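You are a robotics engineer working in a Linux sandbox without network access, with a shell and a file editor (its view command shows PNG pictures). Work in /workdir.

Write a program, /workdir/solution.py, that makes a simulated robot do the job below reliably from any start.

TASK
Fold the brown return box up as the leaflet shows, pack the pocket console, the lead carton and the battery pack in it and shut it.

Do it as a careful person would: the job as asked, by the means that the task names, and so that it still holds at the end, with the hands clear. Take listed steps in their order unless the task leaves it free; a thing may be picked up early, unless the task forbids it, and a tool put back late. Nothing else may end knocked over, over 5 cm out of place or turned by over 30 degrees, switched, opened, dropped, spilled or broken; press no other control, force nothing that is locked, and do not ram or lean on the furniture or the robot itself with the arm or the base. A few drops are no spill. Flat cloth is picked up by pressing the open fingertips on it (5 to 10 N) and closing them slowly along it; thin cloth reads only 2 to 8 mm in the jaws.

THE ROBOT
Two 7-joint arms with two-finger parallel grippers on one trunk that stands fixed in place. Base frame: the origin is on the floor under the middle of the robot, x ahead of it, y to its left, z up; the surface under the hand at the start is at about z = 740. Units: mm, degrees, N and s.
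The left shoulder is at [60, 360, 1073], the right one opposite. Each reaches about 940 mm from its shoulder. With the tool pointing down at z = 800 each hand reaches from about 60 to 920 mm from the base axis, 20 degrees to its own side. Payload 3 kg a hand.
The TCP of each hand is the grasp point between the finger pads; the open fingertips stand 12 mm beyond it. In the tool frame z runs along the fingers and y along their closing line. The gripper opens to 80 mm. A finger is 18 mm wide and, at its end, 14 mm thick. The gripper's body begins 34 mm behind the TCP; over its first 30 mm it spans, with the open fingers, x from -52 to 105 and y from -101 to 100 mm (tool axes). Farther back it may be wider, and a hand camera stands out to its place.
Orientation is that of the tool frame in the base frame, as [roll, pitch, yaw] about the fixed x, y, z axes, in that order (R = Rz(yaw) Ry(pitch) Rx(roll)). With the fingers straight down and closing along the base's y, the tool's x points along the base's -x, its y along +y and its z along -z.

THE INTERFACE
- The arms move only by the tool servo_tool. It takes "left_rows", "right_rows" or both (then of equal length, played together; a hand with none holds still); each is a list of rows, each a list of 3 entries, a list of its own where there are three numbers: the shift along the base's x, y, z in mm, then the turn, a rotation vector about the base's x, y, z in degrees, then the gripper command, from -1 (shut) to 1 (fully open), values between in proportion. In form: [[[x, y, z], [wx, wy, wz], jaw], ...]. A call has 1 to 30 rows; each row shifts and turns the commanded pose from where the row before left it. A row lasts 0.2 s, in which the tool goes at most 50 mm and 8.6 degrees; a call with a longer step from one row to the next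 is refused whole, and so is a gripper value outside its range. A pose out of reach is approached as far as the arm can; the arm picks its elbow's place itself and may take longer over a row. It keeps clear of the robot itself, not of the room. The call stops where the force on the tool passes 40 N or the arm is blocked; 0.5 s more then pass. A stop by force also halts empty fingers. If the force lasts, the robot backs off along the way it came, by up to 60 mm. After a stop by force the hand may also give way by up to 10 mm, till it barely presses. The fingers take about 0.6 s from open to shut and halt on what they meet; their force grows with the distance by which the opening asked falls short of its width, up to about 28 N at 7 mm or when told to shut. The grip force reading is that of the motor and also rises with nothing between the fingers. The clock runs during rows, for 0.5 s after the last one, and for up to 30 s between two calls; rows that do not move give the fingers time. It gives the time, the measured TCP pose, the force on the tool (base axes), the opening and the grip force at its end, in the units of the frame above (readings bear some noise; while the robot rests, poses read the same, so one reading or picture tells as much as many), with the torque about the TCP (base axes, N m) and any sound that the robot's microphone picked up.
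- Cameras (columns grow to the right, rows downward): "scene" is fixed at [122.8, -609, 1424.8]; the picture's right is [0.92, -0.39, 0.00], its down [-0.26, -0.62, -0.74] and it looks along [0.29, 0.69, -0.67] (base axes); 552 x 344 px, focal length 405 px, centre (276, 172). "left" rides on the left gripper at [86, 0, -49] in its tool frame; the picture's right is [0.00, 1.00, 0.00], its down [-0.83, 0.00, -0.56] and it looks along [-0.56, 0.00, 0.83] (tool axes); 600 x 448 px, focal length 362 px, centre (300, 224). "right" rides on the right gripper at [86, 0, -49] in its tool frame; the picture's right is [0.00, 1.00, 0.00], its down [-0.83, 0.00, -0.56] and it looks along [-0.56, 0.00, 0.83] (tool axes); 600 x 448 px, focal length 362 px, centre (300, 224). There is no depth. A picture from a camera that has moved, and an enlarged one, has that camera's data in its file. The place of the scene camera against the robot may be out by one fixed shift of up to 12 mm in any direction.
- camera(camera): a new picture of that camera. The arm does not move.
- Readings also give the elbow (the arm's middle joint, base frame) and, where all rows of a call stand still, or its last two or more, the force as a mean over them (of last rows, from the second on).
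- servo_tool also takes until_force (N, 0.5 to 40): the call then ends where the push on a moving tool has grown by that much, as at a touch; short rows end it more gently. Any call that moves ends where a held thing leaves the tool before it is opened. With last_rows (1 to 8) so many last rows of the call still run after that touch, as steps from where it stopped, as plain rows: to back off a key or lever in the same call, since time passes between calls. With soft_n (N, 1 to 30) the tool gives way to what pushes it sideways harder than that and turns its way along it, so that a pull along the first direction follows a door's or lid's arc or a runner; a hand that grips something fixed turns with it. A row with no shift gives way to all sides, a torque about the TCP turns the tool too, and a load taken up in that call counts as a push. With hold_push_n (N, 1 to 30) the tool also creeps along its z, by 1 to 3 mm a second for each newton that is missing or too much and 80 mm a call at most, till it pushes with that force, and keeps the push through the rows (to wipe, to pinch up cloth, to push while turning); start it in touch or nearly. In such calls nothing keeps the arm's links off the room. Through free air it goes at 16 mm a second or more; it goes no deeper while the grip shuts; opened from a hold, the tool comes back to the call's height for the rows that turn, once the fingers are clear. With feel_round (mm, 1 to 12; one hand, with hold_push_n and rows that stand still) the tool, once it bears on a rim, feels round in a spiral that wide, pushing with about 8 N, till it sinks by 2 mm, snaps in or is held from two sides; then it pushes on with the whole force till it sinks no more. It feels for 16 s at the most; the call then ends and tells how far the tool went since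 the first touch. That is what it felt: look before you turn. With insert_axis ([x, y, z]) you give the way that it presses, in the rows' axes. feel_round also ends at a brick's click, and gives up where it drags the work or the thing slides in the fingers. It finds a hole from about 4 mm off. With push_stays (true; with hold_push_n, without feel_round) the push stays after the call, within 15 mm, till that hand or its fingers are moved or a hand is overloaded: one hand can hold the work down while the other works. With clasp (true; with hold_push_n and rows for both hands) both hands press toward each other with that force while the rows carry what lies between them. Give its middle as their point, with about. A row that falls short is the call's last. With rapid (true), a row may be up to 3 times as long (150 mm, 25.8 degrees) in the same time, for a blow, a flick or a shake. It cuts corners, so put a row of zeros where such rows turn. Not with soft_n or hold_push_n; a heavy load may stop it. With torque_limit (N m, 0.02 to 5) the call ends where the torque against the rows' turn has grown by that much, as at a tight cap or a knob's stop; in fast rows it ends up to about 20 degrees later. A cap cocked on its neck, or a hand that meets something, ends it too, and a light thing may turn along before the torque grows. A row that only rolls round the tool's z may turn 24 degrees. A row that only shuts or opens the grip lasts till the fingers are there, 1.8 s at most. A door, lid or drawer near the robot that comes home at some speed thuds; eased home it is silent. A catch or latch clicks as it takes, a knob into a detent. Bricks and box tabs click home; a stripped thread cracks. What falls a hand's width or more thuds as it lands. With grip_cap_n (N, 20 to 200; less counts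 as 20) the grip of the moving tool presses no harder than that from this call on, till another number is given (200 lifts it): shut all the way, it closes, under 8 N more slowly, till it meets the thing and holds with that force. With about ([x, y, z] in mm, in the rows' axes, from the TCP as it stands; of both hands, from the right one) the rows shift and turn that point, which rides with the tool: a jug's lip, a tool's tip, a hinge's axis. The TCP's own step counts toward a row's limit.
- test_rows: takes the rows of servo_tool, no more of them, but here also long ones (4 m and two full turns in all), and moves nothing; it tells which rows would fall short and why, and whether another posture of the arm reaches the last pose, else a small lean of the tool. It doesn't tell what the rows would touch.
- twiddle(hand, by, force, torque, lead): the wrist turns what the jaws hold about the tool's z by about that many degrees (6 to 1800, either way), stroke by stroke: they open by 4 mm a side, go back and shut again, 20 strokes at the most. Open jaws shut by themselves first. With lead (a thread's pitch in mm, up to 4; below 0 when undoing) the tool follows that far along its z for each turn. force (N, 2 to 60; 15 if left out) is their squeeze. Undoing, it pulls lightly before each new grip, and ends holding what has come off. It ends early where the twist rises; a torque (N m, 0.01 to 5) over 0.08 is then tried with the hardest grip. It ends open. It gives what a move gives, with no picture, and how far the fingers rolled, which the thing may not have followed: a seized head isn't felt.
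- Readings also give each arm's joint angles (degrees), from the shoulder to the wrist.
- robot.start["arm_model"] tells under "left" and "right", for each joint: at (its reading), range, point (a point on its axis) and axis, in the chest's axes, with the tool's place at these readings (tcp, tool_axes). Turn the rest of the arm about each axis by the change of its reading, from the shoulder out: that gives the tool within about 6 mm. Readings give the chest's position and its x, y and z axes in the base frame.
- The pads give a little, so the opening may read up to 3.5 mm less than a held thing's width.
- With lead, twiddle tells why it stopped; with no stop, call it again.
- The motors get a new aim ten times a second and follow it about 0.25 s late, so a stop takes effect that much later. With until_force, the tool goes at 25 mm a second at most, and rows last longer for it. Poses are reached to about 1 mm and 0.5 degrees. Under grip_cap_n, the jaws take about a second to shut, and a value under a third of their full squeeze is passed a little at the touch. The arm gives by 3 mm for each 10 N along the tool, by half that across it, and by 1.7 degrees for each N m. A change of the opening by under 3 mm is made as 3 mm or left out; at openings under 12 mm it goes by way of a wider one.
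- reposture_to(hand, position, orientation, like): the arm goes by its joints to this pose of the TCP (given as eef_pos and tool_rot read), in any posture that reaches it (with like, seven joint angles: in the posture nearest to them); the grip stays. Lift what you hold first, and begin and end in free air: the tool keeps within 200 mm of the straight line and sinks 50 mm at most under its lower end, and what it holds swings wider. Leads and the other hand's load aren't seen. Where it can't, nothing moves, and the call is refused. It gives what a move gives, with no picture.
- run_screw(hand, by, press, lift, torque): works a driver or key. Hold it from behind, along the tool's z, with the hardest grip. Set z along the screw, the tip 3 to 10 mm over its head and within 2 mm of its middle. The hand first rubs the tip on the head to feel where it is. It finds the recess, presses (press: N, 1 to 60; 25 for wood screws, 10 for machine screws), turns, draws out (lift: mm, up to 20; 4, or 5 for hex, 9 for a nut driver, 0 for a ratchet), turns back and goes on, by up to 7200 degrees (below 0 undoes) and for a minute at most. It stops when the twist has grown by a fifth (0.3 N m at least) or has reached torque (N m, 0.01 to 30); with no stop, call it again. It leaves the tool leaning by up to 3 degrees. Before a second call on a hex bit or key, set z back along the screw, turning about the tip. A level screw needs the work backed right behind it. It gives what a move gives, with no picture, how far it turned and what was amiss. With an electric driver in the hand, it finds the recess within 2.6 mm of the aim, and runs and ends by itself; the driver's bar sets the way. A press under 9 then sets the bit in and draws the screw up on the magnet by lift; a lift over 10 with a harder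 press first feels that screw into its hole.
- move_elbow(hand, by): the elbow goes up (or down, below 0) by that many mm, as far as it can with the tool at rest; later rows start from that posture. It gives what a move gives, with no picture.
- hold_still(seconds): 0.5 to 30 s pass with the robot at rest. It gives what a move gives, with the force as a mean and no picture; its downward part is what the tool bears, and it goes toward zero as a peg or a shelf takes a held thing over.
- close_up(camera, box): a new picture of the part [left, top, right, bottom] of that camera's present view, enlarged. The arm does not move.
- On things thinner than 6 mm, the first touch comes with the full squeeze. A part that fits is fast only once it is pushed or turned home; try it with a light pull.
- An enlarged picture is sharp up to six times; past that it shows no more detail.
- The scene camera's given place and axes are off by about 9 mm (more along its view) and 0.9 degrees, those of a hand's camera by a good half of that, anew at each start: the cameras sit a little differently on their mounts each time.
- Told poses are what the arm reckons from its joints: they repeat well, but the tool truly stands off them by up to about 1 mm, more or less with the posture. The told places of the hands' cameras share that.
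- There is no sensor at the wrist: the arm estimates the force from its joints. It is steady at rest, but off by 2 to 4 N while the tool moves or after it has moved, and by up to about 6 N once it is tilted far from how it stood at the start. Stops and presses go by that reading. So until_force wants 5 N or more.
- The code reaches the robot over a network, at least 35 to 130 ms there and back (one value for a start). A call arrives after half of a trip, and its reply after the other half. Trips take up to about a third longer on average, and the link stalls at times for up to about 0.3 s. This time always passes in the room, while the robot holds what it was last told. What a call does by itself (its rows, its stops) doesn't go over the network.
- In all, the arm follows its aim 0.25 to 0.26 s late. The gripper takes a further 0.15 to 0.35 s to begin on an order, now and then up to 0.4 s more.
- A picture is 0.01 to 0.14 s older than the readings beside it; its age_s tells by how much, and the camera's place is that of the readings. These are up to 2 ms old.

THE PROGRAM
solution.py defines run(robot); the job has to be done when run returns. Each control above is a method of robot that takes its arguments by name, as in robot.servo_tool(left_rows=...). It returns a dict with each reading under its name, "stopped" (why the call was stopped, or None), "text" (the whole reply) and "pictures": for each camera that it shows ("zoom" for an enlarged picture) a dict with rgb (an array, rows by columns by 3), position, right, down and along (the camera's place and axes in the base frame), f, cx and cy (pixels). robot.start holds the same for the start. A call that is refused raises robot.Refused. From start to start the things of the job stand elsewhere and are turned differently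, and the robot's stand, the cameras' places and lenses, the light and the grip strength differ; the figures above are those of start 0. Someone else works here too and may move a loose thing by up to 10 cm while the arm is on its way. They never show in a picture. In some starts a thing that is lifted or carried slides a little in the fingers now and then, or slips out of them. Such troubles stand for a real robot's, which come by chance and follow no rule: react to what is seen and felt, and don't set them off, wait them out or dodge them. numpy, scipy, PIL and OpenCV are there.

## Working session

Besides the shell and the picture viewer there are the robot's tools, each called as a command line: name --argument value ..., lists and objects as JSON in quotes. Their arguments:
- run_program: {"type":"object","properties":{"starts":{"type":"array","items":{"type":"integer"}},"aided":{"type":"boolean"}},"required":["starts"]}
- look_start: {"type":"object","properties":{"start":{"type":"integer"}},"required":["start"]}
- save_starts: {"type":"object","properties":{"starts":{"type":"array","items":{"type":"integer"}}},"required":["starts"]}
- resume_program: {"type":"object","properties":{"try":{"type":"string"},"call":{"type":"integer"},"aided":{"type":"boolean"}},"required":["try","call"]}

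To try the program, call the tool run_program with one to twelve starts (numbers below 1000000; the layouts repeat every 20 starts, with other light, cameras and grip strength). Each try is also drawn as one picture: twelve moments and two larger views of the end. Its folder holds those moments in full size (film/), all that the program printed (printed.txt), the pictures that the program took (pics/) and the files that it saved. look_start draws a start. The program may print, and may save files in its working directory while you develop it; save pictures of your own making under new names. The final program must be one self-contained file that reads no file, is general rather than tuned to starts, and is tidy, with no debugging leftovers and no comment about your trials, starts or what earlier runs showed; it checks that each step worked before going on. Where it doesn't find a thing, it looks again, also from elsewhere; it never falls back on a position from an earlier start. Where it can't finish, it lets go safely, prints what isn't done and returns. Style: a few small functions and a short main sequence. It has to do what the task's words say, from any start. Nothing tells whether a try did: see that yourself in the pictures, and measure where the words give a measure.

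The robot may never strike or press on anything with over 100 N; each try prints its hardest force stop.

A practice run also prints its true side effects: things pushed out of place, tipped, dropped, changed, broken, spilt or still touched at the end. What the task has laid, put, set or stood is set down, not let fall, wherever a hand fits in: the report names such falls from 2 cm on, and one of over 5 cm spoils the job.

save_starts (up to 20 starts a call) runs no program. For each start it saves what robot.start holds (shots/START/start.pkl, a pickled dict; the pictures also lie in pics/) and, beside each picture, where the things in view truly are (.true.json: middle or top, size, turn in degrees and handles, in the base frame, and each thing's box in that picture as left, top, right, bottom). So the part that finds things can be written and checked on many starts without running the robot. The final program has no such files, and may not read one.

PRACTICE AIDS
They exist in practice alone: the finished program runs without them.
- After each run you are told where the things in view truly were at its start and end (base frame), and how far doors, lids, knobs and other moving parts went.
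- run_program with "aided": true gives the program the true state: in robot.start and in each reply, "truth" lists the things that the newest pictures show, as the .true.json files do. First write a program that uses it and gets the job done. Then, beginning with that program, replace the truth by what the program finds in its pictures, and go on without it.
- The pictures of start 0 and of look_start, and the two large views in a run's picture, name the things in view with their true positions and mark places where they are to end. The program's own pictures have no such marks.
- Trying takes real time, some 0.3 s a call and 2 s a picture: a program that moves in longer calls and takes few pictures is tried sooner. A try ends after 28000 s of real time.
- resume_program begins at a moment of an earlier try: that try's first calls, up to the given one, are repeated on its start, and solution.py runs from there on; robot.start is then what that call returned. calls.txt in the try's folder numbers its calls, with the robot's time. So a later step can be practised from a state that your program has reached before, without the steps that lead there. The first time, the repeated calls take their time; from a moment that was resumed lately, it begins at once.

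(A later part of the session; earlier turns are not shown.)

```bash
cd /workdir; cat src/f_packing.py src/g_main.py; cat solution.py; cat harness.py
```

```text
# ---------------------------------------------------------------- packing

# A thing is known by its tints, the glossy battery by its label alone. A slot is u, v and the hand's heading
# in the box. The carton is held lightly and off its middle, so that the fingers miss the ears.
Item = namedtuple("Item", "name size tints label slot off_middle squeeze")
ITEMS = [Item("pocket console", (112, 54, 18), ("purple", "grey"), None, (-39, 4, 270), 0, 200),
         Item("lead carton", (85, 42, 20), ("orange", "grey"), None, (39, 32, 180), 18, 20),
         Item("battery pack", (58, 44, 17), ("teal",), (47, 33, .2), (38, -27, 270), 0, 200)]


def holding(item, floor, heading, gap=0):
    """The pose in which the fingers are round an item whose middle lies over that point of a floor."""
    return put(floor, tool(heading), gap, (-item.off_middle, 0, 18.5))


def item_solids(item, state, part=None):
    """The item, or a part of it that lies in the middle of its top."""
    length, width, height = part or item.size
    top = state.get("floor", 0) + item.size[2]
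    return [to_base(place_of(state), block((-length / 2, length / 2), (-width / 2, width / 2), (top - height, top)))]


def locate(job, item, shot):
    """The item's place, and the height of what it lies on, if the shot shows it."""
    def solids_of(state):
        return item_solids(item, state, item.label)

    thing = ndimage.binary_fill_holes(shot.shows(*item.tints)).astype("f4")
    around = shot.shows("mat", "board", "card", "grey") * (1 - thing)
    foreign = shot.shows(*{"purple", "orange", "teal", "yellow", "red"} - {*item.tints})
    gain = shot.from_above(3 * shot.shows(item.tints[0]) + 1.5 * thing - 1 - 2 * foreign, item.size[2] + 4)
    state, score = best_match(gain, solids_of, range(0, 180, 6))
    spot = to_base(place_of(state), (0, 0, 0))
    on_card = (abs(to_frame(job.arms.place, spot)[:2]) < 90).all()
    state["floor"] = 3 if on_card else 8 * (job.room_at("board", [spot]).item() < 0)
    looks, ranges = [(cv2.blur(thing, (3, 3)), thing, around)], dict(x=10, y=10, yaw=8)
    state, support = fit([shot], looks, solids_of, settle([shot], looks, solids_of, [state], ranges), ranges)
    return state if score > .8 and support > 8 else None


def find(job, item):
    """Looks for the item on the order board, then around the box, then all over the table."""
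    board = GRID.reshape(-1, 2)[job.room["board"].argmin()]
    beside = [job.arms.place[:2] + (0, y) for y in (-100, 150)]
    for spot in (board, *beside, (480, -320), (700, -250), (700, 50)):
        hand = "left" if spot[1] > 150 else "right"
        with recovering(job):
            shot, = job.shoot_from(**{hand: view(to_frame(job.arms.place, (*spot, TABLE)), tilt=20)})
            state = locate(job, item, shot)
            if state:
                return state
    raise Trouble(f"the {item.name} is not found")


def pick(job, item, state):
    """Takes the item across its width, after a last look from just above it. Gives the pose of the grasp."""
    arms, width = job.arms, item.size[1]
    for approach in range(4):
        middle = to_frame(arms.place, to_base(place_of(state), (0, 0, state["floor"])))
        heading = 135 + (state["yaw"] - arms.place[2] - 135) % 180
        grasp = holding(item, middle, heading, width + (8 if state["floor"] == 3 else 18))
        if approach and np.linalg.norm(grasp.p[:2] - arms.at("right").p[:2]) < 10:
            break
        arms.travel(height=130, right=raised(grasp, 85))
        state = locate(job, item, job.shoot("right")) or find(job, item)
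    arms.go("right", raised(grasp, 48), mm=15)
    if not arms.go("right", grasp, mm=5, until_force=9):
        raise Trouble(f"the fingers met something beside the {item.name}")
    if abs(arms.grip("right", 0, grip_cap_n=item.squeeze) - width + 1) > 4:
        raise Trouble(f"the {item.name} is not in the jaws")
    return grasp


def set_down(arms, item, pose):
    """Carries the item over a pose and lowers it. Lets go only if it has come down onto that floor."""
    arms.travel(height=105, carrying=True, right=raised(shifted(pose, gap=0), 105))
    if arms.opening("right") < item.size[1] - 8:
        raise Trouble(f"the {item.name} has slipped out")
    arms.go("right", shifted(pose, (0, 0, -2), 0), mm=5, carrying=True, until_force=8)
    if arms.at("right").p[2] > pose.p[2] + 12:
        return False
    arms.grip("right", item.size[1] + 5, grip_cap_n=200)
    arms.go("right", raised(arms.aimed("right"), 84), mm=12)
    return True


def is_packed(job, item, shot):
    state = locate(job, item, shot)
    corners = state and to_frame(job.arms.place, item_solids(item, state)[0][0])
    return bool(state) and (abs(corners[:, :2] - (0, 7)) < (89, 69)).all()


def pack(job):
    homes = {}
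    for attempt in range(9):
        shot = job.look(v=30)[0]
        missing = [item for item in ITEMS if not is_packed(job, item, shot)]
        make_room(job, LID_NEEDS, slide_tray, slack=25)
        if not missing:
            return
        item = missing[0]
        state = find(job, item)
        with recovering(job):
            grasp = pick(job, item, state)
            home = homes.setdefault(item, job.arms.world(grasp))
            poses = holding(item, (*item.slot[:2], 3), item.slot[2]), job.arms.local(home)
            if not any(set_down(job.arms, item, pose) for pose in poses):
                raise Trouble(f"there is no room for the {item.name}")
    raise Trouble("not all three things lie in the box")


# ---------------------------------------------------------------- shutting

def on_lid(back, lid, distance, roll, gap=0):
    """The left hand with the back of a fingertip on the outer face of the lid."""
    return put((-10, *along_lid(back, lid, distance) + 1.5 * unit(back + lid - 90)), tool(180, 0, roll), gap, (0, -14 - gap / 2, 12))


def from_behind(v, z, roll):
    """The open left hand, pointing at the box, with the tip of its lower finger at (v, z)."""
    return put((-10, v, z), tool(180, 0, roll), 80, (0, 40, 12))


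def over_hinge(ajar):
    """The left hand's open fingers on the back wall and on the lid, which they keep so far ajar."""
    cos, sin = unit(ajar)
    return from_behind(78, 42, ajar + np.degrees(np.arcsin((1.5 - 1.5 * sin + 10.5 * cos) / 80)))


def in_front(v, z, lean=55, edge=9):
    """The right hand, pointing at the box, with the upper (9) or lower (-9) edge of its fingertips at (v, z)."""
    return put((10, v, z), tool(90, lean), 60, (edge, 0, 12))


def on_flap(lid, flap, distance):
    angle = 90 + lid + flap
    return in_front(*along_lid(90, lid) + distance * unit(angle) + 1.5 * unit(angle - 90))


def on_flap_edge(lid, flap, off=0):
    """The flat of the right fingertips against the flap's free edge, or so far off it."""
    return in_front(*along_lid(90, lid) + 44 * unit(90 + lid + flap) + off * unit(145), edge=-2)


def swing_lid_over(job):
    """Pushes the lid upright from behind, then the back wall, till the left hand holds the lid ajar over the box."""
    arms, back, lid = job.arms, job.box["back"], job.box["lid"]
    pin(job, "right", 10, -73, tool(90, 70), gap=60, top=54)
    held = arms.force("right")[2]
    stages = [(back - 4, lid, 62)] * int(back + lid < 95)
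    stages += [stage for stage in ((40, 22, 58), (50, 27, 56)) if sum(stage[:2]) > back + lid] + [(58, 32, 54)]
    first, *rest = [raised(on_lid(back, lid, 126, roll), 90) for back, lid, roll in stages]
    for R in (tool(180, 0, 30), first.R):
        arms.travel(height=230, left=Pose(first.p + (0, 50, 140), R, 0))
    arms.travel(height=0, left=shifted(first, (0, 50, 35)))
    arms.go("left", first, mm=25)
    arms.go("left", *rest, mm=8, deg=3)
    arms.go("left", *(on_lid(58, 32, *stage) for stage in ((122, 58, 20), (116, 63, 40), (108, 68, 60), (98, 74, 80))), mm=5, deg=2)
    arms.go("left", from_behind(100, 52.5, 74), from_behind(87, 51, 72), from_behind(80, 45, 66), mm=4, deg=2)
    arms.go("left", *map(over_hinge, (55, 45, 35, 27)), mm=5, deg=3)
    if arms.force("right")[2] < held - 12:
        raise Trouble("the box has slid from under the right hand")


def tuck_flap(arms, flap):
    """Bends the flap under with the right hand and lowers the lid, so that the flap goes in behind the front wall."""
    arms.go("right", in_front(-73, 61, 70, -9), mm=4)
    arms.go("right", in_front(-130, 63, 70, -9), on_flap_edge(62, flap, 45), on_flap_edge(62, flap, 15), mm=30, deg=6)
    arms.go("right", *(on_flap_edge(*stage) for stage in np.linspace((62, flap), (64, 80), 5)), on_flap(63, 95, 32), on_flap(63, 108, 30), mm=5)
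    for lid, flap, distance in ((68, 108, 26), (73, 106, 22), (77, 103, 15)):
        arms.move(mm=4, deg=1, left=[over_hinge(90 - lid)], right=[on_flap(lid, flap, distance)])
    arms.go("right", shifted(arms.aimed("right"), (0, -15, 3)), in_front(-110, 90), mm=5)


def press_lid(arms):
    arms.go("left", *map(over_hinge, (8, 4, 1, -2)), mm=3, deg=1)
    arms.go("left", over_hinge(10), mm=4, deg=2)
    arms.go("left", *(shifted(arms.aimed("left"), by) for by in ((0, 10, 5), (0, 15, 110))), mm=10)


def lid_slope(job, shots):
    """How far the lid stands ajar: the slope at which its print looks alike in both shots."""
    def likeness(ajar):
        u, way = np.meshgrid(np.arange(-80, 80, 2.), np.arange(20, 135, 2.))
        v, z = np.moveaxis(along_lid(job.box["back"], 0, 0) + (0, 1.5) + way[..., None] * unit(180 - ajar), -1, 0)
        faces = [sample(shot.light, shot.pixels(to_base(job.arms.place, np.dstack([u, v, z])))) for shot in shots]
        return np.corrcoef([(face - cv2.blur(face, (15, 15))).ravel() for face in faces])[0, 1]

    best, ajar = max((likeness(ajar), ajar) for ajar in range(-6, 40))
    return ajar if best > .4 else 90


def shut(job):
    shapes = [{}] + [dict(back=back, lid=lid, flap=flap) for back, lid, flap in ((89, 91, 88), (52, 52, 30))]
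    ajar = 90
    for attempt in range(4):
        with recovering(job):
            if ajar > 13:
                swing_lid_over(job)
                tuck_flap(job.arms, job.box["flap"])
            else:
                job.arms.travel(height=170, left=shifted(over_hinge(16), (0, 10, 5)))
            press_lid(job.arms)
        shots = job.look("back", "lid", v=20, shapes=shapes)
        ajar = lid_slope(job, shots) if job.box["back"] > 80 else 90
        if ajar < 3:
            return
    raise Trouble("the lid does not stay shut")


# ---------------------------------------------------------------- the job

@contextmanager
def recovering(job):
    """Lets go if the attempt inside fails, so that the caller can look and try again."""
    try:
        yield
    except Trouble as trouble:
        print("Looking again:", trouble)
        let_go(job)


def let_go(job):
    """Sets down what is carried, eases the jaws open and takes the hands up and apart, the higher one first."""
    arms = job.arms
    for hand in sorted(HANDS, key=lambda hand: -arms.at(hand).p[2]):
        with suppress(Trouble):
            if arms.aim[hand].gap == 0 and arms.opening(hand) > 35:
                arms.go(hand, shifted(arms.aimed(hand), (0, 0, 15 - arms.aimed(hand).p[2])), mm=5, until_force=8)
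        with suppress(Trouble):
            if arms.opening(hand) > 1:
                arms.grip(hand, np.clip(arms.opening(hand) + 10, 40, 80))
        arms.rise(hand, np.clip(arms.at(hand).p[2] + 50, 160, 260))
        if arms.at(hand).p[2] > 140:
            arms.untwist(hand)
            with suppress(Trouble):
                outward = np.clip(380 - SIDE[hand] * arms.aim[hand].p[1], -15, 100)
                arms.go(hand, shifted(arms.aimed(hand), (0, SIDE[hand] * outward, 20)))


STEPS = [
    ("find the box", Job.survey),
    ("make room for the tray", lambda job: make_room(job, TRAY_NEEDS, slide_blank)),
    ("fold the sides up", fold_sides),
    ("fold the ears in", fold_ears),
    ("fold the front wall", fold_front_wall),
    ("make room for the lid", lambda job: make_room(job, LID_NEEDS, slide_tray)),
    ("crease the flap", fold_flap),
    ("crease the wings", fold_wings),
    ("fold the back wall", fold_back_wall),
    ("pack the console, the carton and the battery", pack),
    ("shut the lid", shut),
]


def run(robot):
    job = Job(robot)
    for number, (_, step) in enumerate(STEPS):
        try:
            step(job)
        except (Trouble, robot.Refused) as trouble:
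            let_go(job)
            print(f"Stopped: {trouble}. Not done:", ", ".join(name for name, _ in STEPS[number:]))
            return
    print("The box is folded, packed and shut.")
import sys; sys.path.insert(0,'/workdir')
from harness import *
def run(robot):
    TROUBLES[1]=9
    play(robot)
"""Development wrapper: logs estimates against the truth, checks clearances, saves the job for resuming."""
import json,re,sys,pickle,time,itertools,traceback,os
import numpy as np, prog
from prog import *
np.set_printoptions(precision=1,suppress=True,linewidth=200)
def log(*a):
    with open('log.txt','a') as f: print(*a,file=f)
NAMES={'left side':'near side','right side':'far side','left front ear':'near front ear','right front ear':'far front ear','left back ear':'near back ear','right back ear':'far back ear','front wall':'front','wall top':'top','inner wall':'inner','back wall':'back','lid':'lid','left lid wing':'near wing','right lid wing':'far wing','lid flap':'flap'}
ABBR={v:(''.join(w[0] for w in v.split()) if ' ' in v else v) for v in NAMES.values()}
BOXES=[((-10,10),None,(-34,12)),((-21,21),(-102,102),(-100,-34)),((-52,-21),(-18,18),(-85,-47)),((70,108),(-18,18),(-100,-52)),((-45,45),(-45,45),(-260,-100))]
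def boxes(gap): return [np.array([x,y or (-gap/2-20,gap/2+20),z],float) for x,y,z in BOXES]
def cloud(gap): return np.concatenate([np.array(list(itertools.product(*[np.linspace(a,b,int((b-a)/15)+2) for a,b in B]))) for B in boxes(gap)])
CL=cloud(40); LOW=np.concatenate([list(itertools.product(*B)) for B in boxes(0)[1:]])
def apart(a,b):
    q=(CL@a.R.T+a.p-b.p)@b.R
    return min(np.linalg.norm(np.maximum(np.maximum(B[:,0]-q,q-B[:,1]),0),axis=1).min() for B in boxes(b.gap))
class Proxy:
    def __init__(s,robot,first=0): s._r=robot; s.n=first; s.T={}; s.ref={}; s.seen=set(); s.start=robot.start; s.Refused=robot.Refused; s.t=0; s.note(robot.start); s.job=None; s.trace=False; s.peak=0
    def note(s,r):
        if isinstance(r,dict):
            for t in r.get('truth',[]):
                old=s.T.get(t['name'])
                if old and 'centre' in t and not t['name'].startswith('brown') and 'centre' in old:
                    d=np.subtract(t['centre'],old['centre'])
                    if np.abs(d).max()>3.5 and 'plug' not in t['name'] and not(t['name'] in [i.name for i in ITEMS] and 'pack' in where() and 'pick' not in where() and 'find' not in where()): log(f' #{s.n} MOVED',t['name'][-8:],I(d))
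                if t['name'] in('box leaflet','order board','yellow cloth') and 'centre' in t:
                    ref=s.ref.setdefault(t['name'],t['centre']); d=np.subtract(t['centre'],ref)
                    if np.abs(d).max()>1.9: log(f' #{s.n} NUDGED',t['name'][-7:],I(d),where()); s.ref[t['name']]=t['centre']
                s.T[t['name']]=t; s.seen.add(t['name'])
            s.t=r.get('time_s',s.t)
    def __getattr__(s,name):
        f=getattr(s._r,name)
        def call(**kw):
            s.n+=1; r=f(**kw); s.note(r)
            if name=='move_elbow': r['text']=r['text'].replace('out of reach','')
            if name!='camera' and 'left_force' in r:
                with open('joints.txt','a') as jf: print(json.dumps([s.n,name,where(),r['left_joint angles'],r['right_joint angles'],r['left_elbow'],r['right_elbow']]),file=jf)
                s.peak=max(s.peak,*(np.linalg.norm(r[h+'_force']) for h in HANDS))
                if r.get('stopped') or 'out of reach' in r['text'] or r.get('heard'):
                    txt=' '.join(l for l in r['text'].split('\n') if 'out of reach' in l or not l.startswith(('left','right','chest','time_s','stops so far')))
                    for x,y in ((r'stopped in row \d+ \((.)\w+ hand\): ',r'\1:'),(r'the force on the tool passed its limit at (\d+) N \(.*?\)',r'JOLT\1'),(r'; the commanded pose.*',''),('the held thing left the tool','left-tool'),('the force on the tool changed by as much as was asked','touch'),(r' hand out of reach, approached as far as the arm can: rows? [-\d, ]*',' SHORT ')): txt=re.sub(x,y,txt)
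                    if 'touch' not in txt and 'click, click' not in txt and not('left-tool' in txt and 'seat_tabs' in where()) and not('left-tool' in txt and 'roll_strip' in where()): log(f' #{s.n}',txt[:130],where())
                    if 'out of reach' in r['text'] or 'leant' in r['text']: log(' J',I(r['left_joint angles']),I(r['right_joint angles']),'E',I(r['left_elbow']),I(r['right_elbow']),'P',I(r['left_eef_pos']),I(r['right_eef_pos']))
            return r
        return call
def where(): return '<'+'/'.join(f'{f.name}:{f.lineno}' for f in traceback.extract_stack() if f.filename.endswith('prog.py') and f.name not in('move','go','press','grip','trim','run','<lambda>','travel','shoot_from','recovering','stand_up') and not f.name.startswith('fold_') or f.name in('fold_ear','fold_back_wall','fold_flap'))+'>'
LAST={}; LASTP=np.zeros(3); CLOSE=[-1]
def angles(P,est=None,changed=False):
    out=[]
    for k,v in NAMES.items():
        t=P.T.get('brown return box '+k); seen='brown return box '+k in P.seen
        e=est.get(v,0) if est else 0
        if seen:
            same=abs(LAST.get(k,0)-t['now'])<2
            if same and (changed or (est and (abs(e-t['now'])<7 or ' ear' in v or v in('top','inner')))): continue
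            LAST[k]=t['now']
        if seen and (changed or abs(t['now'])>1.5 or abs(e)>1.5) and not(' ear' in v and est and (t['now']<5 or 78<t['now']<92)): out.append(f"{ABBR[v]}={t['now']:.0f}"+(f"({e:.0f})" if est and abs(e-t['now'])>3.5 else ''))
    return ' '.join(out)
def I(x): return '('+','.join(f'{v:.0f}' for v in x)+')'
def peek(job,tag,cam='scene'):
    P=job.robot; P.seen=set(); P.camera(camera=cam); a=job.arms; b=P.T.get('brown return box')
    log(f'#{P.n} {tag}',*[f'{h[0]}:{I(a.at(h).p)} F{I(a.force(h))} o{a.opening(h):.0f}' for h in HANDS if a.at(h).p[2]<228],angles(P,None,True),b and I(to_frame(a.place,b['centre'])[:2]))
_rows=Arms.rows
def rows(self,hand,poses):
    self.pending=getattr(self,'pending',{}); self.pending[hand]=[self.aim[hand]]+list(poses); return _rows(self,hand,poses)
Arms.rows=rows
_note=Arms.note
def note(self,reply):
    pend=getattr(self,'pending',{}); self.pending={}
    if pend:
        n=len(next(iter(pend.values()))); L,R=[pend.get(h,[self.aim[h]]*n) for h in HANDS]
        d=min((apart(l,r) for l,r in list(zip(L,R))[::-2] if np.linalg.norm(l.p-r.p)<330),default=99)
        z=min((LOW@p.R.T+p.p)[:,2].min()-TABLE for ps in pend.values() for p in ps)
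        if d<CLOSE[0] or z<5: log(f'  #{self.robot.n} CLOSE hands {d:.0f} table {z:.0f}',where())
    _note(self,reply)
Arms.note=note
_look=Job.look
def report(job,tag):
    P=job.robot; b=P.T.get('brown return box')
    e=(place_of(job.box)-[*b['centre'][:2],b['yaw']]) if b else [0]; e=f' err{e}' if np.abs(e).max()>3.2 else ''
    pl=place_of(job.box); moved=np.abs(pl-LASTP).max()>8; LASTP[:]=pl
    log(f'#{P.n}'+(f' {I(pl)}' if moved else '')+e+(f' F{P.peak:.0f}' if P.peak>31 else ''),angles(P,job.box) if b else {ABBR[k]:round(v) for k,v in job.box.items() if k in ABBR}); P.peak=0
    if JLOG[0]: log('   J',I(job.arms.now['left_joint angles']),I(job.arms.now['right_joint angles']))
JLOG=[0]
def look(job,*a,**k):
    job.robot.seen=set()
    try: return _look(job,*a,**k)
    finally: report(job,' look')
Job.look=look
TROUBLES=[0,4]
def _print(*a):
    log('PRINT',' '.join(map(str,a))[:90]); TROUBLES[0]+=1
    if TROUBLES[0]>=TROUBLES[1]: raise SystemExit
prog.print=_print
def watch(*names,cam='scene'):
    """peek after these functions of the program"""
    for name in names:
        def wrap(f,name=name):
            def g(*a,**k):
                r=f(*a,**k); peek(JOB[0],name+(f' -> {r}' if r is not None else ''),cam); return r
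            return g
        setattr(prog,name,wrap(getattr(prog,name)))
JOB=[None]
def play(robot,first=0,last=99,resume=None,before=None):
    P=Proxy(robot); job=None
    if resume:
        saved=pickle.load(open(f'/workdir/runs/{resume}/job{first}.pkl','rb')); P.n=saved.pop('n'); aim=saved.pop('aim'); P.start={**saved.pop('start'),**P.start}
        job=Job(P); job.__dict__.update(saved); job.arms.wait(.5); job.arms.aim=aim; job.arms.place=place_of(job.box)
    else: job=Job(P)
    JOB[0]=job
    if before: before(job)
    for k,(name,step) in list(enumerate(STEPS))[first:last]:
        pickle.dump({**{a:b for a,b in job.__dict__.items() if a not in('robot','arms')},'n':P.n,'aim':job.arms.aim,'start':{a:b for a,b in P.start.items() if a not in('pictures','truth')}},open(f'job{k}.pkl','wb'))
        log(f'== {k} {name} from call {P.n}')
        try: step(job)
        except (Trouble,robot.Refused) as e: log('FAILED',e); return job
        except SystemExit: peek(job,'gave up'); return job
        if k==0: report(job,'survey')
    k=min(last,len(STEPS)); pickle.dump({**{a:b for a,b in job.__dict__.items() if a not in('robot','arms')},'n':P.n,'aim':job.arms.aim,'start':{a:b for a,b in P.start.items() if a not in('pictures','truth')}},open(f'job{k}.pkl','wb'))
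    log(f'== {k} end at call {P.n}'); return job

def trace(*names,cam='scene'):
    """peek after every arm call made directly by these functions"""
    for m in ('go','move','grip','wait','travel'):
        def wrap(f,m=m):
            def g(self,*a,**k):
                r=f(self,*a,**k); fr=sys._getframe(1)
                if fr.f_code.co_name in names: peek(JOB[0],f'{fr.f_code.co_name}:{fr.f_lineno}',cam)
                return r
            return g
        setattr(Arms,m,wrap(getattr(Arms,m)))

def fine(job,tag,*keys):
    P=job.robot; P.seen=set(); P.camera(camera='scene'); a=job.arms; inv={v:k for k,v in NAMES.items()}
    log(tag,'r',a.at('right').p,I(a.force('right')),a.opening('right'),a.now['right_finger_force'],[P.T['brown return box '+inv[k]]['now'] if 'brown return box '+inv[k] in P.seen else None for k in keys])

_trim=Arms.trim
def trim(self,carrying=False,**goals):
    if TRIM[0]: log(f'  #{self.robot.n} trim',*[f'{h[0]}{self.at(h).p-g.p} {np.linalg.norm(turn_between(g.R,self.at(h).R)):.1f}' for h,g in goals.items()])
    _trim(self,carrying,**goals)
Arms.trim=trim; TRIM=[0]

_locate=prog.locate
def locate(job,item,shot):
    st=_locate(job,item,shot); t=job.robot.T.get(item.name)
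    if LOCATE[0] or not st and shot.picture['position'][2]<TABLE+200:
        log(f'  #{job.robot.n} locate {item.name[:7]}',st and (I(to_frame(job.arms.place,to_base(place_of(st),(0,0,0)))[:2]),round(st['yaw']-job.arms.place[2]),st['floor']),
            st and t and np.array([st['x']-t['centre'][0],st['y']-t['centre'][1],wrap(st['yaw']-t['yaw'],180)]))
    return st
prog.locate=locate; LOCATE=[0]

def snap(job,k):
    P=job.robot
    pickle.dump({**{a:b for a,b in job.__dict__.items() if a not in('robot','arms')},'n':P.n,'aim':job.arms.aim,'start':{a:b for a,b in P.start.items() if a not in('pictures','truth')}},open(f'job{k}.pkl','wb'))
    log('snap',k,'at',P.n)

def rebuild(run):
    """The survey's results, from the saved pictures of an unaided try; saved as a pickle beside them."""
    import glob, types
    from PIL import Image
    files=[f for f in sorted(glob.glob(f'/workdir/runs/{run}/pics/*.png')) if '/000_' not in f]
    start=pickle.load(open('/workdir/runs/113_start34/job0.pkl','rb'))['start']
    class Fake:
        Refused=Exception
        def camera(s,camera):
            f=files.pop(0); assert camera in f,(camera,f)
            pic={k:np.array(v) for k,v in json.load(open(f[:-4]+'.json')).items()}; pic['rgb']=np.array(Image.open(f).convert('RGB'))
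            return {'pictures':{camera:pic}}
    fake=Fake(); fake.start=start; job=Job(fake); job.arms.travel=job.arms.untwist=lambda *a,**k:None
    job.survey()
    pickle.dump({**{a:b for a,b in job.__dict__.items() if a not in('robot','arms')},'start':start},open(f'/workdir/runs/{run}/base.pkl','wb'))
    return job
FOLDED={'near side':89.5,'far side':89.5,'front':89.5,'top':88,'inner':92,**{f'{a} {b} ear':85 for a in('near','far') for b in('front','back')}}
def take_up(robot,run,n,box,first,last=99,before=None):
    """Resumes an unaided try: box is the state (place from the truth)."""
    saved=pickle.load(open(f'/workdir/runs/{run}/base.pkl','rb')); P=Proxy(robot,n); P.start={**saved.pop('start'),**P.start}
    r=P.hold_still(seconds=.5); P.start={**P.start,**r}; P.camera(camera='scene'); P.camera(camera='left'); P.camera(camera='right')
    job=Job(P); job.__dict__.update(saved); b=P.T['brown return box']
    job.box={'x':b['centre'][0],'y':b['centre'][1],'yaw':b['yaw'],**box}; job.arms.place=place_of(job.box)
    for k,v in NAMES.items():
        if 'brown return box '+k in P.T and v in box: job.box[v]=P.T['brown return box '+k]['now']
    JOB[0]=job; log('box',{k:round(v) for k,v in job.box.items()})
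    if before: before(job)
    for k,(name,step) in list(enumerate(STEPS))[first:last]:
        log(f'== {k} {name} from call {P.n}')
        try: step(job)
        except (Trouble,robot.Refused) as e: log('FAILED',e); return job
        except SystemExit: peek(job,'gave up'); return job
    log(f'== end at call {P.n}'); return job
```

```bash
cd /workdir; cat runs/118_start72/log.txt | head -60; echo; cat runs/118_start64/log.txt | head -40; cat tmp/picsat.py; cat tmp/spare.py; cat tmp/t_look.py; cat l ll lb pm
```

```text
== 0 find the box from call 0
#23 (489,133,21) 
== 1 make room for the tray from call 23
#31 (503,245,-1) 
#39 
#47 
== 2 fold the sides up from call 47
#67 ns=31
#91 ns=18 fs=34
#109 fs=91
#126 ns=87
== 3 fold the ears in from call 126
#146 
 #158 r:JOLT42 <fold_ear:810>
PRINT Looking again: a move was stopped: stopped in row 4 (right hand): the force on the tool pa
#173 (457,293,-13) F39 fs=83
== 4 fold the front wall from call 173
#190 top=30(9)
#236 ns=90 fs=77(84) front=89(86) top=93(88) inner=86(92)
== 5 make room for the lid from call 236
#245 (434,174,3) fs=77(84)
== 6 crease the flap from call 245
#275 fs=77(84) flap=55
== 7 crease the wings from call 275
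#296 fs=77(84)
#323 fs=77(84) fw=32
#346 fs=77(84) fw=95
#365 fs=76(84) nw=92 fw=90
== 8 fold the back wall from call 365
#390 back=37 flap=40(44)
== 9 pack the console, the carton and the battery from call 390
#395 err[ 0.4  3.4 -0. ] 
#414 err[0.6 3.4 0. ] 
#432 err[0.5 3.3 0.1] 
#448 err[0.6 3.6 0.1] 
== 10 shut the lid from call 448
 #467 MOVED d carton (0,4,0)
 #467 MOVED ery pack (0,5,0)
#484 fs=90(84) back=88 lid=94(79) flap=86
== 11 end at call 484

== 0 find the box from call 0
#22 (468,256,-19) 
== 1 make room for the tray from call 22
#30 (448,296,-16) 
== 2 fold the sides up from call 30
#50 ns=31
#72 ns=17 fs=34
#89 fs=91
#107 ns=87
== 3 fold the ears in from call 107
#127 
 #137 r:JOLT42 <fold_ear:806>
PRINT Looking again: a move was stopped: stopped in row 1 (right hand): the force on the tool pa
#148 fs=80
#162 
== 4 fold the front wall from call 162
#179 top=32(20)
#224 ns=90 fs=90(82) fbe=78 front=89 top=93(88) inner=86(92)
== 5 make room for the lid from call 224
#233 (434,170,4) fs=90(82)
== 6 crease the flap from call 233
#260 fs=90(82) flap=55
== 7 crease the wings from call 260
#282 fs=90(82)
#306 fs=90(82) fw=34(30)
#328 fs=90(82) fw=94
#346 fs=90(82) nw=92 fw=90
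== 8 fold the back wall from call 346
#370 fs=89(82) top=88 inner=91 back=29 lid=24 flap=32
== 9 pack the console, the carton and the battery from call 370
#375 
 #384 MOVED  console (1,4,0)
#394 
#410 
#429 
== 10 shut the lid from call 429
#470 fs=90(82) top=92(88) inner=88(92) back=88 lid=94(111) flap=85
== 11 end at call 470
import sys,glob
d='/workdir/runs/'+sys.argv[1]; a,b=map(int,sys.argv[2:4])
cams=[int(l.split()[0]) for l in open(d+'/calls.txt') if l.split()[0].isdigit() and l.split()[-1]=='camera']
files=[f for f in sorted(glob.glob(d+'/pics/*.png')) if '/000_' not in f]
print(*[f for c,f in zip(cams,files) if a<=c<=b])
import sys,glob,json,pickle; sys.path.insert(0,'/workdir')
from prog import *
from PIL import Image
def load(f,S):
    hand='left' if 'left' in f else 'right'
    pic={k:np.array(v) for k,v in json.load(open(f[:-4]+'.json')).items()}; pic['rgb']=np.array(Image.open(f).convert('RGB'))
    s=Shot(pic,S['mounts'][hand]); s.sort_tints(S['mats'][hand]); return s
def stats(shots,box):
    out=[]
    for shot in shots:
        _,card,outside=card_look(shot); mask=shot.silhouette(box_solids(box))
        labels,_=ndimage.label(ndimage.binary_opening(card,iterations=2))
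        joined=np.isin(labels,labels[(mask>0)&(labels>0)])
        spare=joined&~ndimage.binary_dilation(mask,iterations=5)
        out.append((mask.sum(),(mask*outside).sum(),spare.sum()))
    out=np.array(out,float); return out[:,1].sum()/out[:,0].sum(),out[:,2].sum()/out[:,0].sum(),out[:,2]/(out[:,0]+1)
if __name__=='__main__':
  for d in sorted(glob.glob('/workdir/runs/11[23]_*')):
    cams=[int(l.split()[0]) for l in open(d+'/calls.txt') if l.split()[0].isdigit() and l.split()[-1]=='camera']
    files=[f for f in sorted(glob.glob(d+'/pics/*.png')) if '/000_' not in f]
    if len(cams)!=len(files): print(d,len(cams),len(files)); continue
    line=[]
    for k in range(2,12):
        try: S=pickle.load(open(f'{d}/job{k}.pkl','rb'))
        except Exception: break
        i=max(j for j,c in enumerate(cams) if c<=S['n'])
        b,s,each=stats([load(f,S) for f in files[i-1:i+1]],S['box']); line.append(f'{100*b:.0f}/{100*each[0]:.0f},{100*each[1]:.0f}')
    print(d[-2:],' '.join(line))
  S=pickle.load(open('/workdir/runs/115_start74/base.pkl','rb'))
  from harness import FOLDED
  shots=[load(f'/workdir/runs/116_start74/pics/{n}.png',S) for n in('579_left','580_right')]
  for box in (dict(x=453,y=-91,yaw=7,back=46,lid=57),dict(x=462,y=-163,yaw=6,back=30,lid=41)):
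    print(stats(shots,{**FOLDED,'flap':37,'near wing':90,'far wing':90,**box}))
import sys; sys.path.insert(0,'/workdir'); sys.path.insert(0,'/workdir/tmp')
from spare import *
import prog, time, types
from multiprocessing import Pool
SH=[{}] + [dict(back=back, lid=lid, flap=flap) for back, lid, flap in ((89, 91, 88), (52, 52, 30))]
FOLDED={'near side':89.5,'far side':89.5,'front':89.5,'top':88,'inner':92,**{f'{a} {b} ear':85 for a in('near','far') for b in('front','back')}}
def tryit(shots,box,creases,shapes):
    job=Job.__new__(Job); job.box=box; job.arms=types.SimpleNamespace(place=place_of(box)); n=[0]
    def sf(**k): n[0]+=1; return shots
    job.shoot_from=sf; t=time.time()
    try: Job.look(job,*creases,shapes=shapes); ok=True
    except Trouble: ok=False
    return job.box,ok,n[0],time.time()-t
def one(d):
    rng=np.random.default_rng(int(d[-2:]))
    cams=[int(l.split()[0]) for l in open(d+'/calls.txt') if l.split()[0].isdigit() and l.split()[-1]=='camera']
    files=[f for f in sorted(glob.glob(d+'/pics/*.png')) if '/000_' not in f]; line=[]
    for k,creases,shapes in ((2,(),[{}]),(3,('near side','far side'),[{}]),(5,('front',),[{}]),(8,('near wing','far wing'),[{}]),(10,(),[{}]),(10,('back','lid'),SH),(11,('back','lid'),SH)):
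        S=pickle.load(open(f'{d}/job{k}.pkl','rb')); i=max(j for j,c in enumerate(cams) if c<=S['n'])
        shots=[load(f,S) for f in files[i-1:i+1]]; box=dict(S['box']); off=np.array([*unit(rng.uniform(0,360))*rng.uniform(15,60),rng.uniform(-14,14)])
        box.update(zip(PLACE,place_of(box)+off)); b,ok,n,t=tryit(shots,box,creases,shapes); e=np.abs(place_of(b)-place_of(S['box'])).max()
        line.append(f"{k}:{'ok' if ok else 'NO'}{n}/{e:.0f}/{t:.0f}s")
    return d[-2:]+' '+' '.join(line)
if __name__=='__main__':
    S=pickle.load(open('/workdir/runs/115_start74/base.pkl','rb'))
    for run,pair in (('116_start74',('579_left','580_right')),('115_start74',('556_left','557_right'))):
        shots=[load(f'/workdir/runs/{run}/pics/{n}.png',S) for n in pair]
        b,*r=tryit(shots,{**FOLDED,'flap':37,'near wing':90,'far wing':90,'x':444,'y':-36,'yaw':6,'back':30,'lid':29},('back','lid'),SH)
        print({k:round(b[k]) for k in('x','y','yaw','back','lid','flap')},r)
    with Pool(2) as p: print(*p.map(one,sorted(glob.glob('/workdir/runs/112_*'))),sep='\n')
#!/bin/bash
d=$(ls -d /workdir/runs/* | tail -1); echo $d; cut -c1-${1:-220} $d/log.txt | head -${2:-60}
#!/bin/bash
# logs of the newest batch, one line a step
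n=$(ls /workdir/runs | tail -1 | cut -d_ -f1)
for d in $(ls -d /workdir/runs/* | tail -${1:-1}); do echo "#### $(basename $d)"; sed 's/ look / /; s/^== \([0-9]*\) .* call /\n=\1 @/' $d/log.txt | cut -c1-${2:-170} | tr '\n' '|' | sed 's/||/\n/g'; echo; grep -A12 Traceback $d/printed.txt | tail -6; done
#!/bin/bash
# only the unusual lines of the newest N runs
for d in $(ls -d /workdir/runs/* | tail -${1:-1}); do echo "#### $(basename $d) $(grep '^==' $d/log.txt | awk '{printf "%s ",$NF}')"; grep -E "PRINT|FAILED|MOVED|NUDGED|JOLT|SHORT|blocked|err|gave up|set_down|locate|CLOSE" $d/log.txt | cut -c1-${2:-130} | head -${3:-14}; tail -2 $d/log.txt | head -1 | cut -c1-120; grep -A12 Traceback $d/printed.txt | tail -6; done
#!/bin/bash
# montage of the last N pictures of the newest run
d=$(ls -d /workdir/runs/* | tail -1); python3 /workdir/tmp/mont.py /workdir/tmp/m.png ${2:-2} ${3:-1} $(ls $d/pics/*.png | tail -${1:-4})
```

```bash
cd /workdir; sed -n 120,200p runs/118_start72/calls.txt | cut -c1-200; ls runs/118_start72/pics | head -80
```

```text
120 233.0 s servo_tool
121 234.0 s servo_tool
122 235.4 s servo_tool
123 239.8 s servo_tool
124 241.4 s servo_tool
125 241.5 s camera
126 241.8 s camera
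127 243.2 s servo_tool
128 246.0 s servo_tool
129 247.4 s servo_tool
130 251.8 s servo_tool
131 253.6 s servo_tool
132 258.6 s servo_tool
133 263.2 s hold_still
134 265.6 s servo_tool
135 266.6 s servo_tool
136 271.4 s servo_tool
137 273.0 s servo_tool
138 277.4 s servo_tool
139 282.1 s hold_still
140 284.5 s servo_tool
141 285.7 s servo_tool
142 288.4 s servo_tool
143 290.4 s servo_tool
144 291.2 s servo_tool
145 291.4 s camera
146 291.5 s camera
147 297.7 s servo_tool
148 299.1 s servo_tool
149 302.0 s servo_tool
150 303.7 s servo_tool
151 308.2 s servo_tool
152 312.8 s hold_still
153 315.2 s servo_tool
154 316.4 s servo_tool
155 321.4 s servo_tool
156 322.2 s servo_tool
157 323.7 s servo_tool
158 324.9 s servo_tool
159 327.0 s servo_tool
160 329.2 s servo_tool
161 330.4 s servo_tool
162 331.6 s servo_tool
163 334.2 s servo_tool
164 335.1 s servo_tool
165 338.3 s servo_tool
166 340.1 s servo_tool
167 340.9 s servo_tool
168 341.0 s camera
169 341.2 s camera
170 344.6 s servo_tool
171 346.0 s servo_tool
172 346.1 s camera
173 346.3 s camera
174 348.0 s servo_tool
175 353.0 s servo_tool
176 354.5 s servo_tool
177 359.1 s servo_tool
178 359.9 s servo_tool
179 360.7 s servo_tool
180 362.3 s servo_tool
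181 363.3 s servo_tool
182 364.8 s servo_tool
183 370.4 s servo_tool
184 373.0 s hold_still
185 374.6 s servo_tool
186 378.6 s servo_tool
187 380.2 s servo_tool
188 381.0 s servo_tool
189 381.1 s camera
190 381.3 s camera
191 383.0 s servo_tool
192 388.0 s servo_tool
193 388.8 s servo_tool
194 390.2 s servo_tool
195 395.1 s servo_tool
196 395.9 s servo_tool
197 397.5 s servo_tool
198 404.1 s servo_tool
199 405.7 s servo_tool
200 407.3 s servo_tool
000_left.json
000_left.png
000_right.json
000_right.png
000_scene.json
000_scene.png
003_left.json
003_left.png
004_right.json
004_right.png
009_left.json
009_left.png
010_right.json
010_right.png
015_left.json
015_left.png
019_left.json
019_left.png
021_left.json
021_left.png
026_left.json
026_left.png
027_right.json
027_right.png
037_left.json
037_left.png
038_right.json
038_right.png
047_left.json
047_left.png
048_right.json
048_right.png
058_left.json
058_left.png
059_right.json
059_right.png
084_left.json
084_left.png
085_right.json
085_right.png
113_left.json
113_left.png
114_right.json
114_right.png
134_left.json
134_left.png
135_right.json
135_right.png
154_left.json
154_left.png
156_right.json
156_right.png
178_left.json
178_left.png
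179_right.json
179_right.png
204_left.json
204_left.png
205_right.json
205_right.png
208_left.json
208_left.png
209_right.json
209_right.png
227_left.json
227_left.png
228_right.json
228_right.png
277_left.json
277_left.png
278_right.json
278_right.png
286_left.json
286_left.png
287_right.json
287_right.png
318_left.json
318_left.png
319_right.json
319_right.png
```

```bash
cd /workdir; python3 tmp/mont.py tmp/m.png 2 1 runs/118_start72/pics/{154_left,156_right,178_left,179_right,208_left,209_right}.png; cat tmp/mont.py; ls runs/118_start72/pics/*.true.json 2>/dev/null | head -3; ls runs/118_start72
```

```text
import sys
from PIL import Image, ImageDraw
out=sys.argv[1]; cols=int(sys.argv[2]); scale=float(sys.argv[3]); files=sys.argv[4:]
ims=[]
for f in files:
    rot=f.startswith('r:')
    f=f[2:] if rot else f
    im=Image.open(f).convert('RGB')
    if rot: im=im.rotate(180)
    im=im.resize((int(im.width*scale),int(im.height*scale)),Image.LANCZOS)
    ImageDraw.Draw(im).text((3,3),f.split('/')[-1],fill=(255,255,0))
    ims.append(im)
w=max(i.width for i in ims); h=max(i.height for i in ims)
M=Image.new('RGB',(w*cols,h*((len(ims)+cols-1)//cols)))
for k,i in enumerate(ims): M.paste(i,((k%cols)*w,(k//cols)*h))
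M.save(out)
calls.txt
film
film.png
job0.pkl
job1.pkl
job10.pkl
job11.pkl
job2.pkl
job3.pkl
job4.pkl
job5.pkl
job6.pkl
job7.pkl
job8.pkl
job9.pkl
joints.txt
log.txt
pics
printed.txt
solution.py
```

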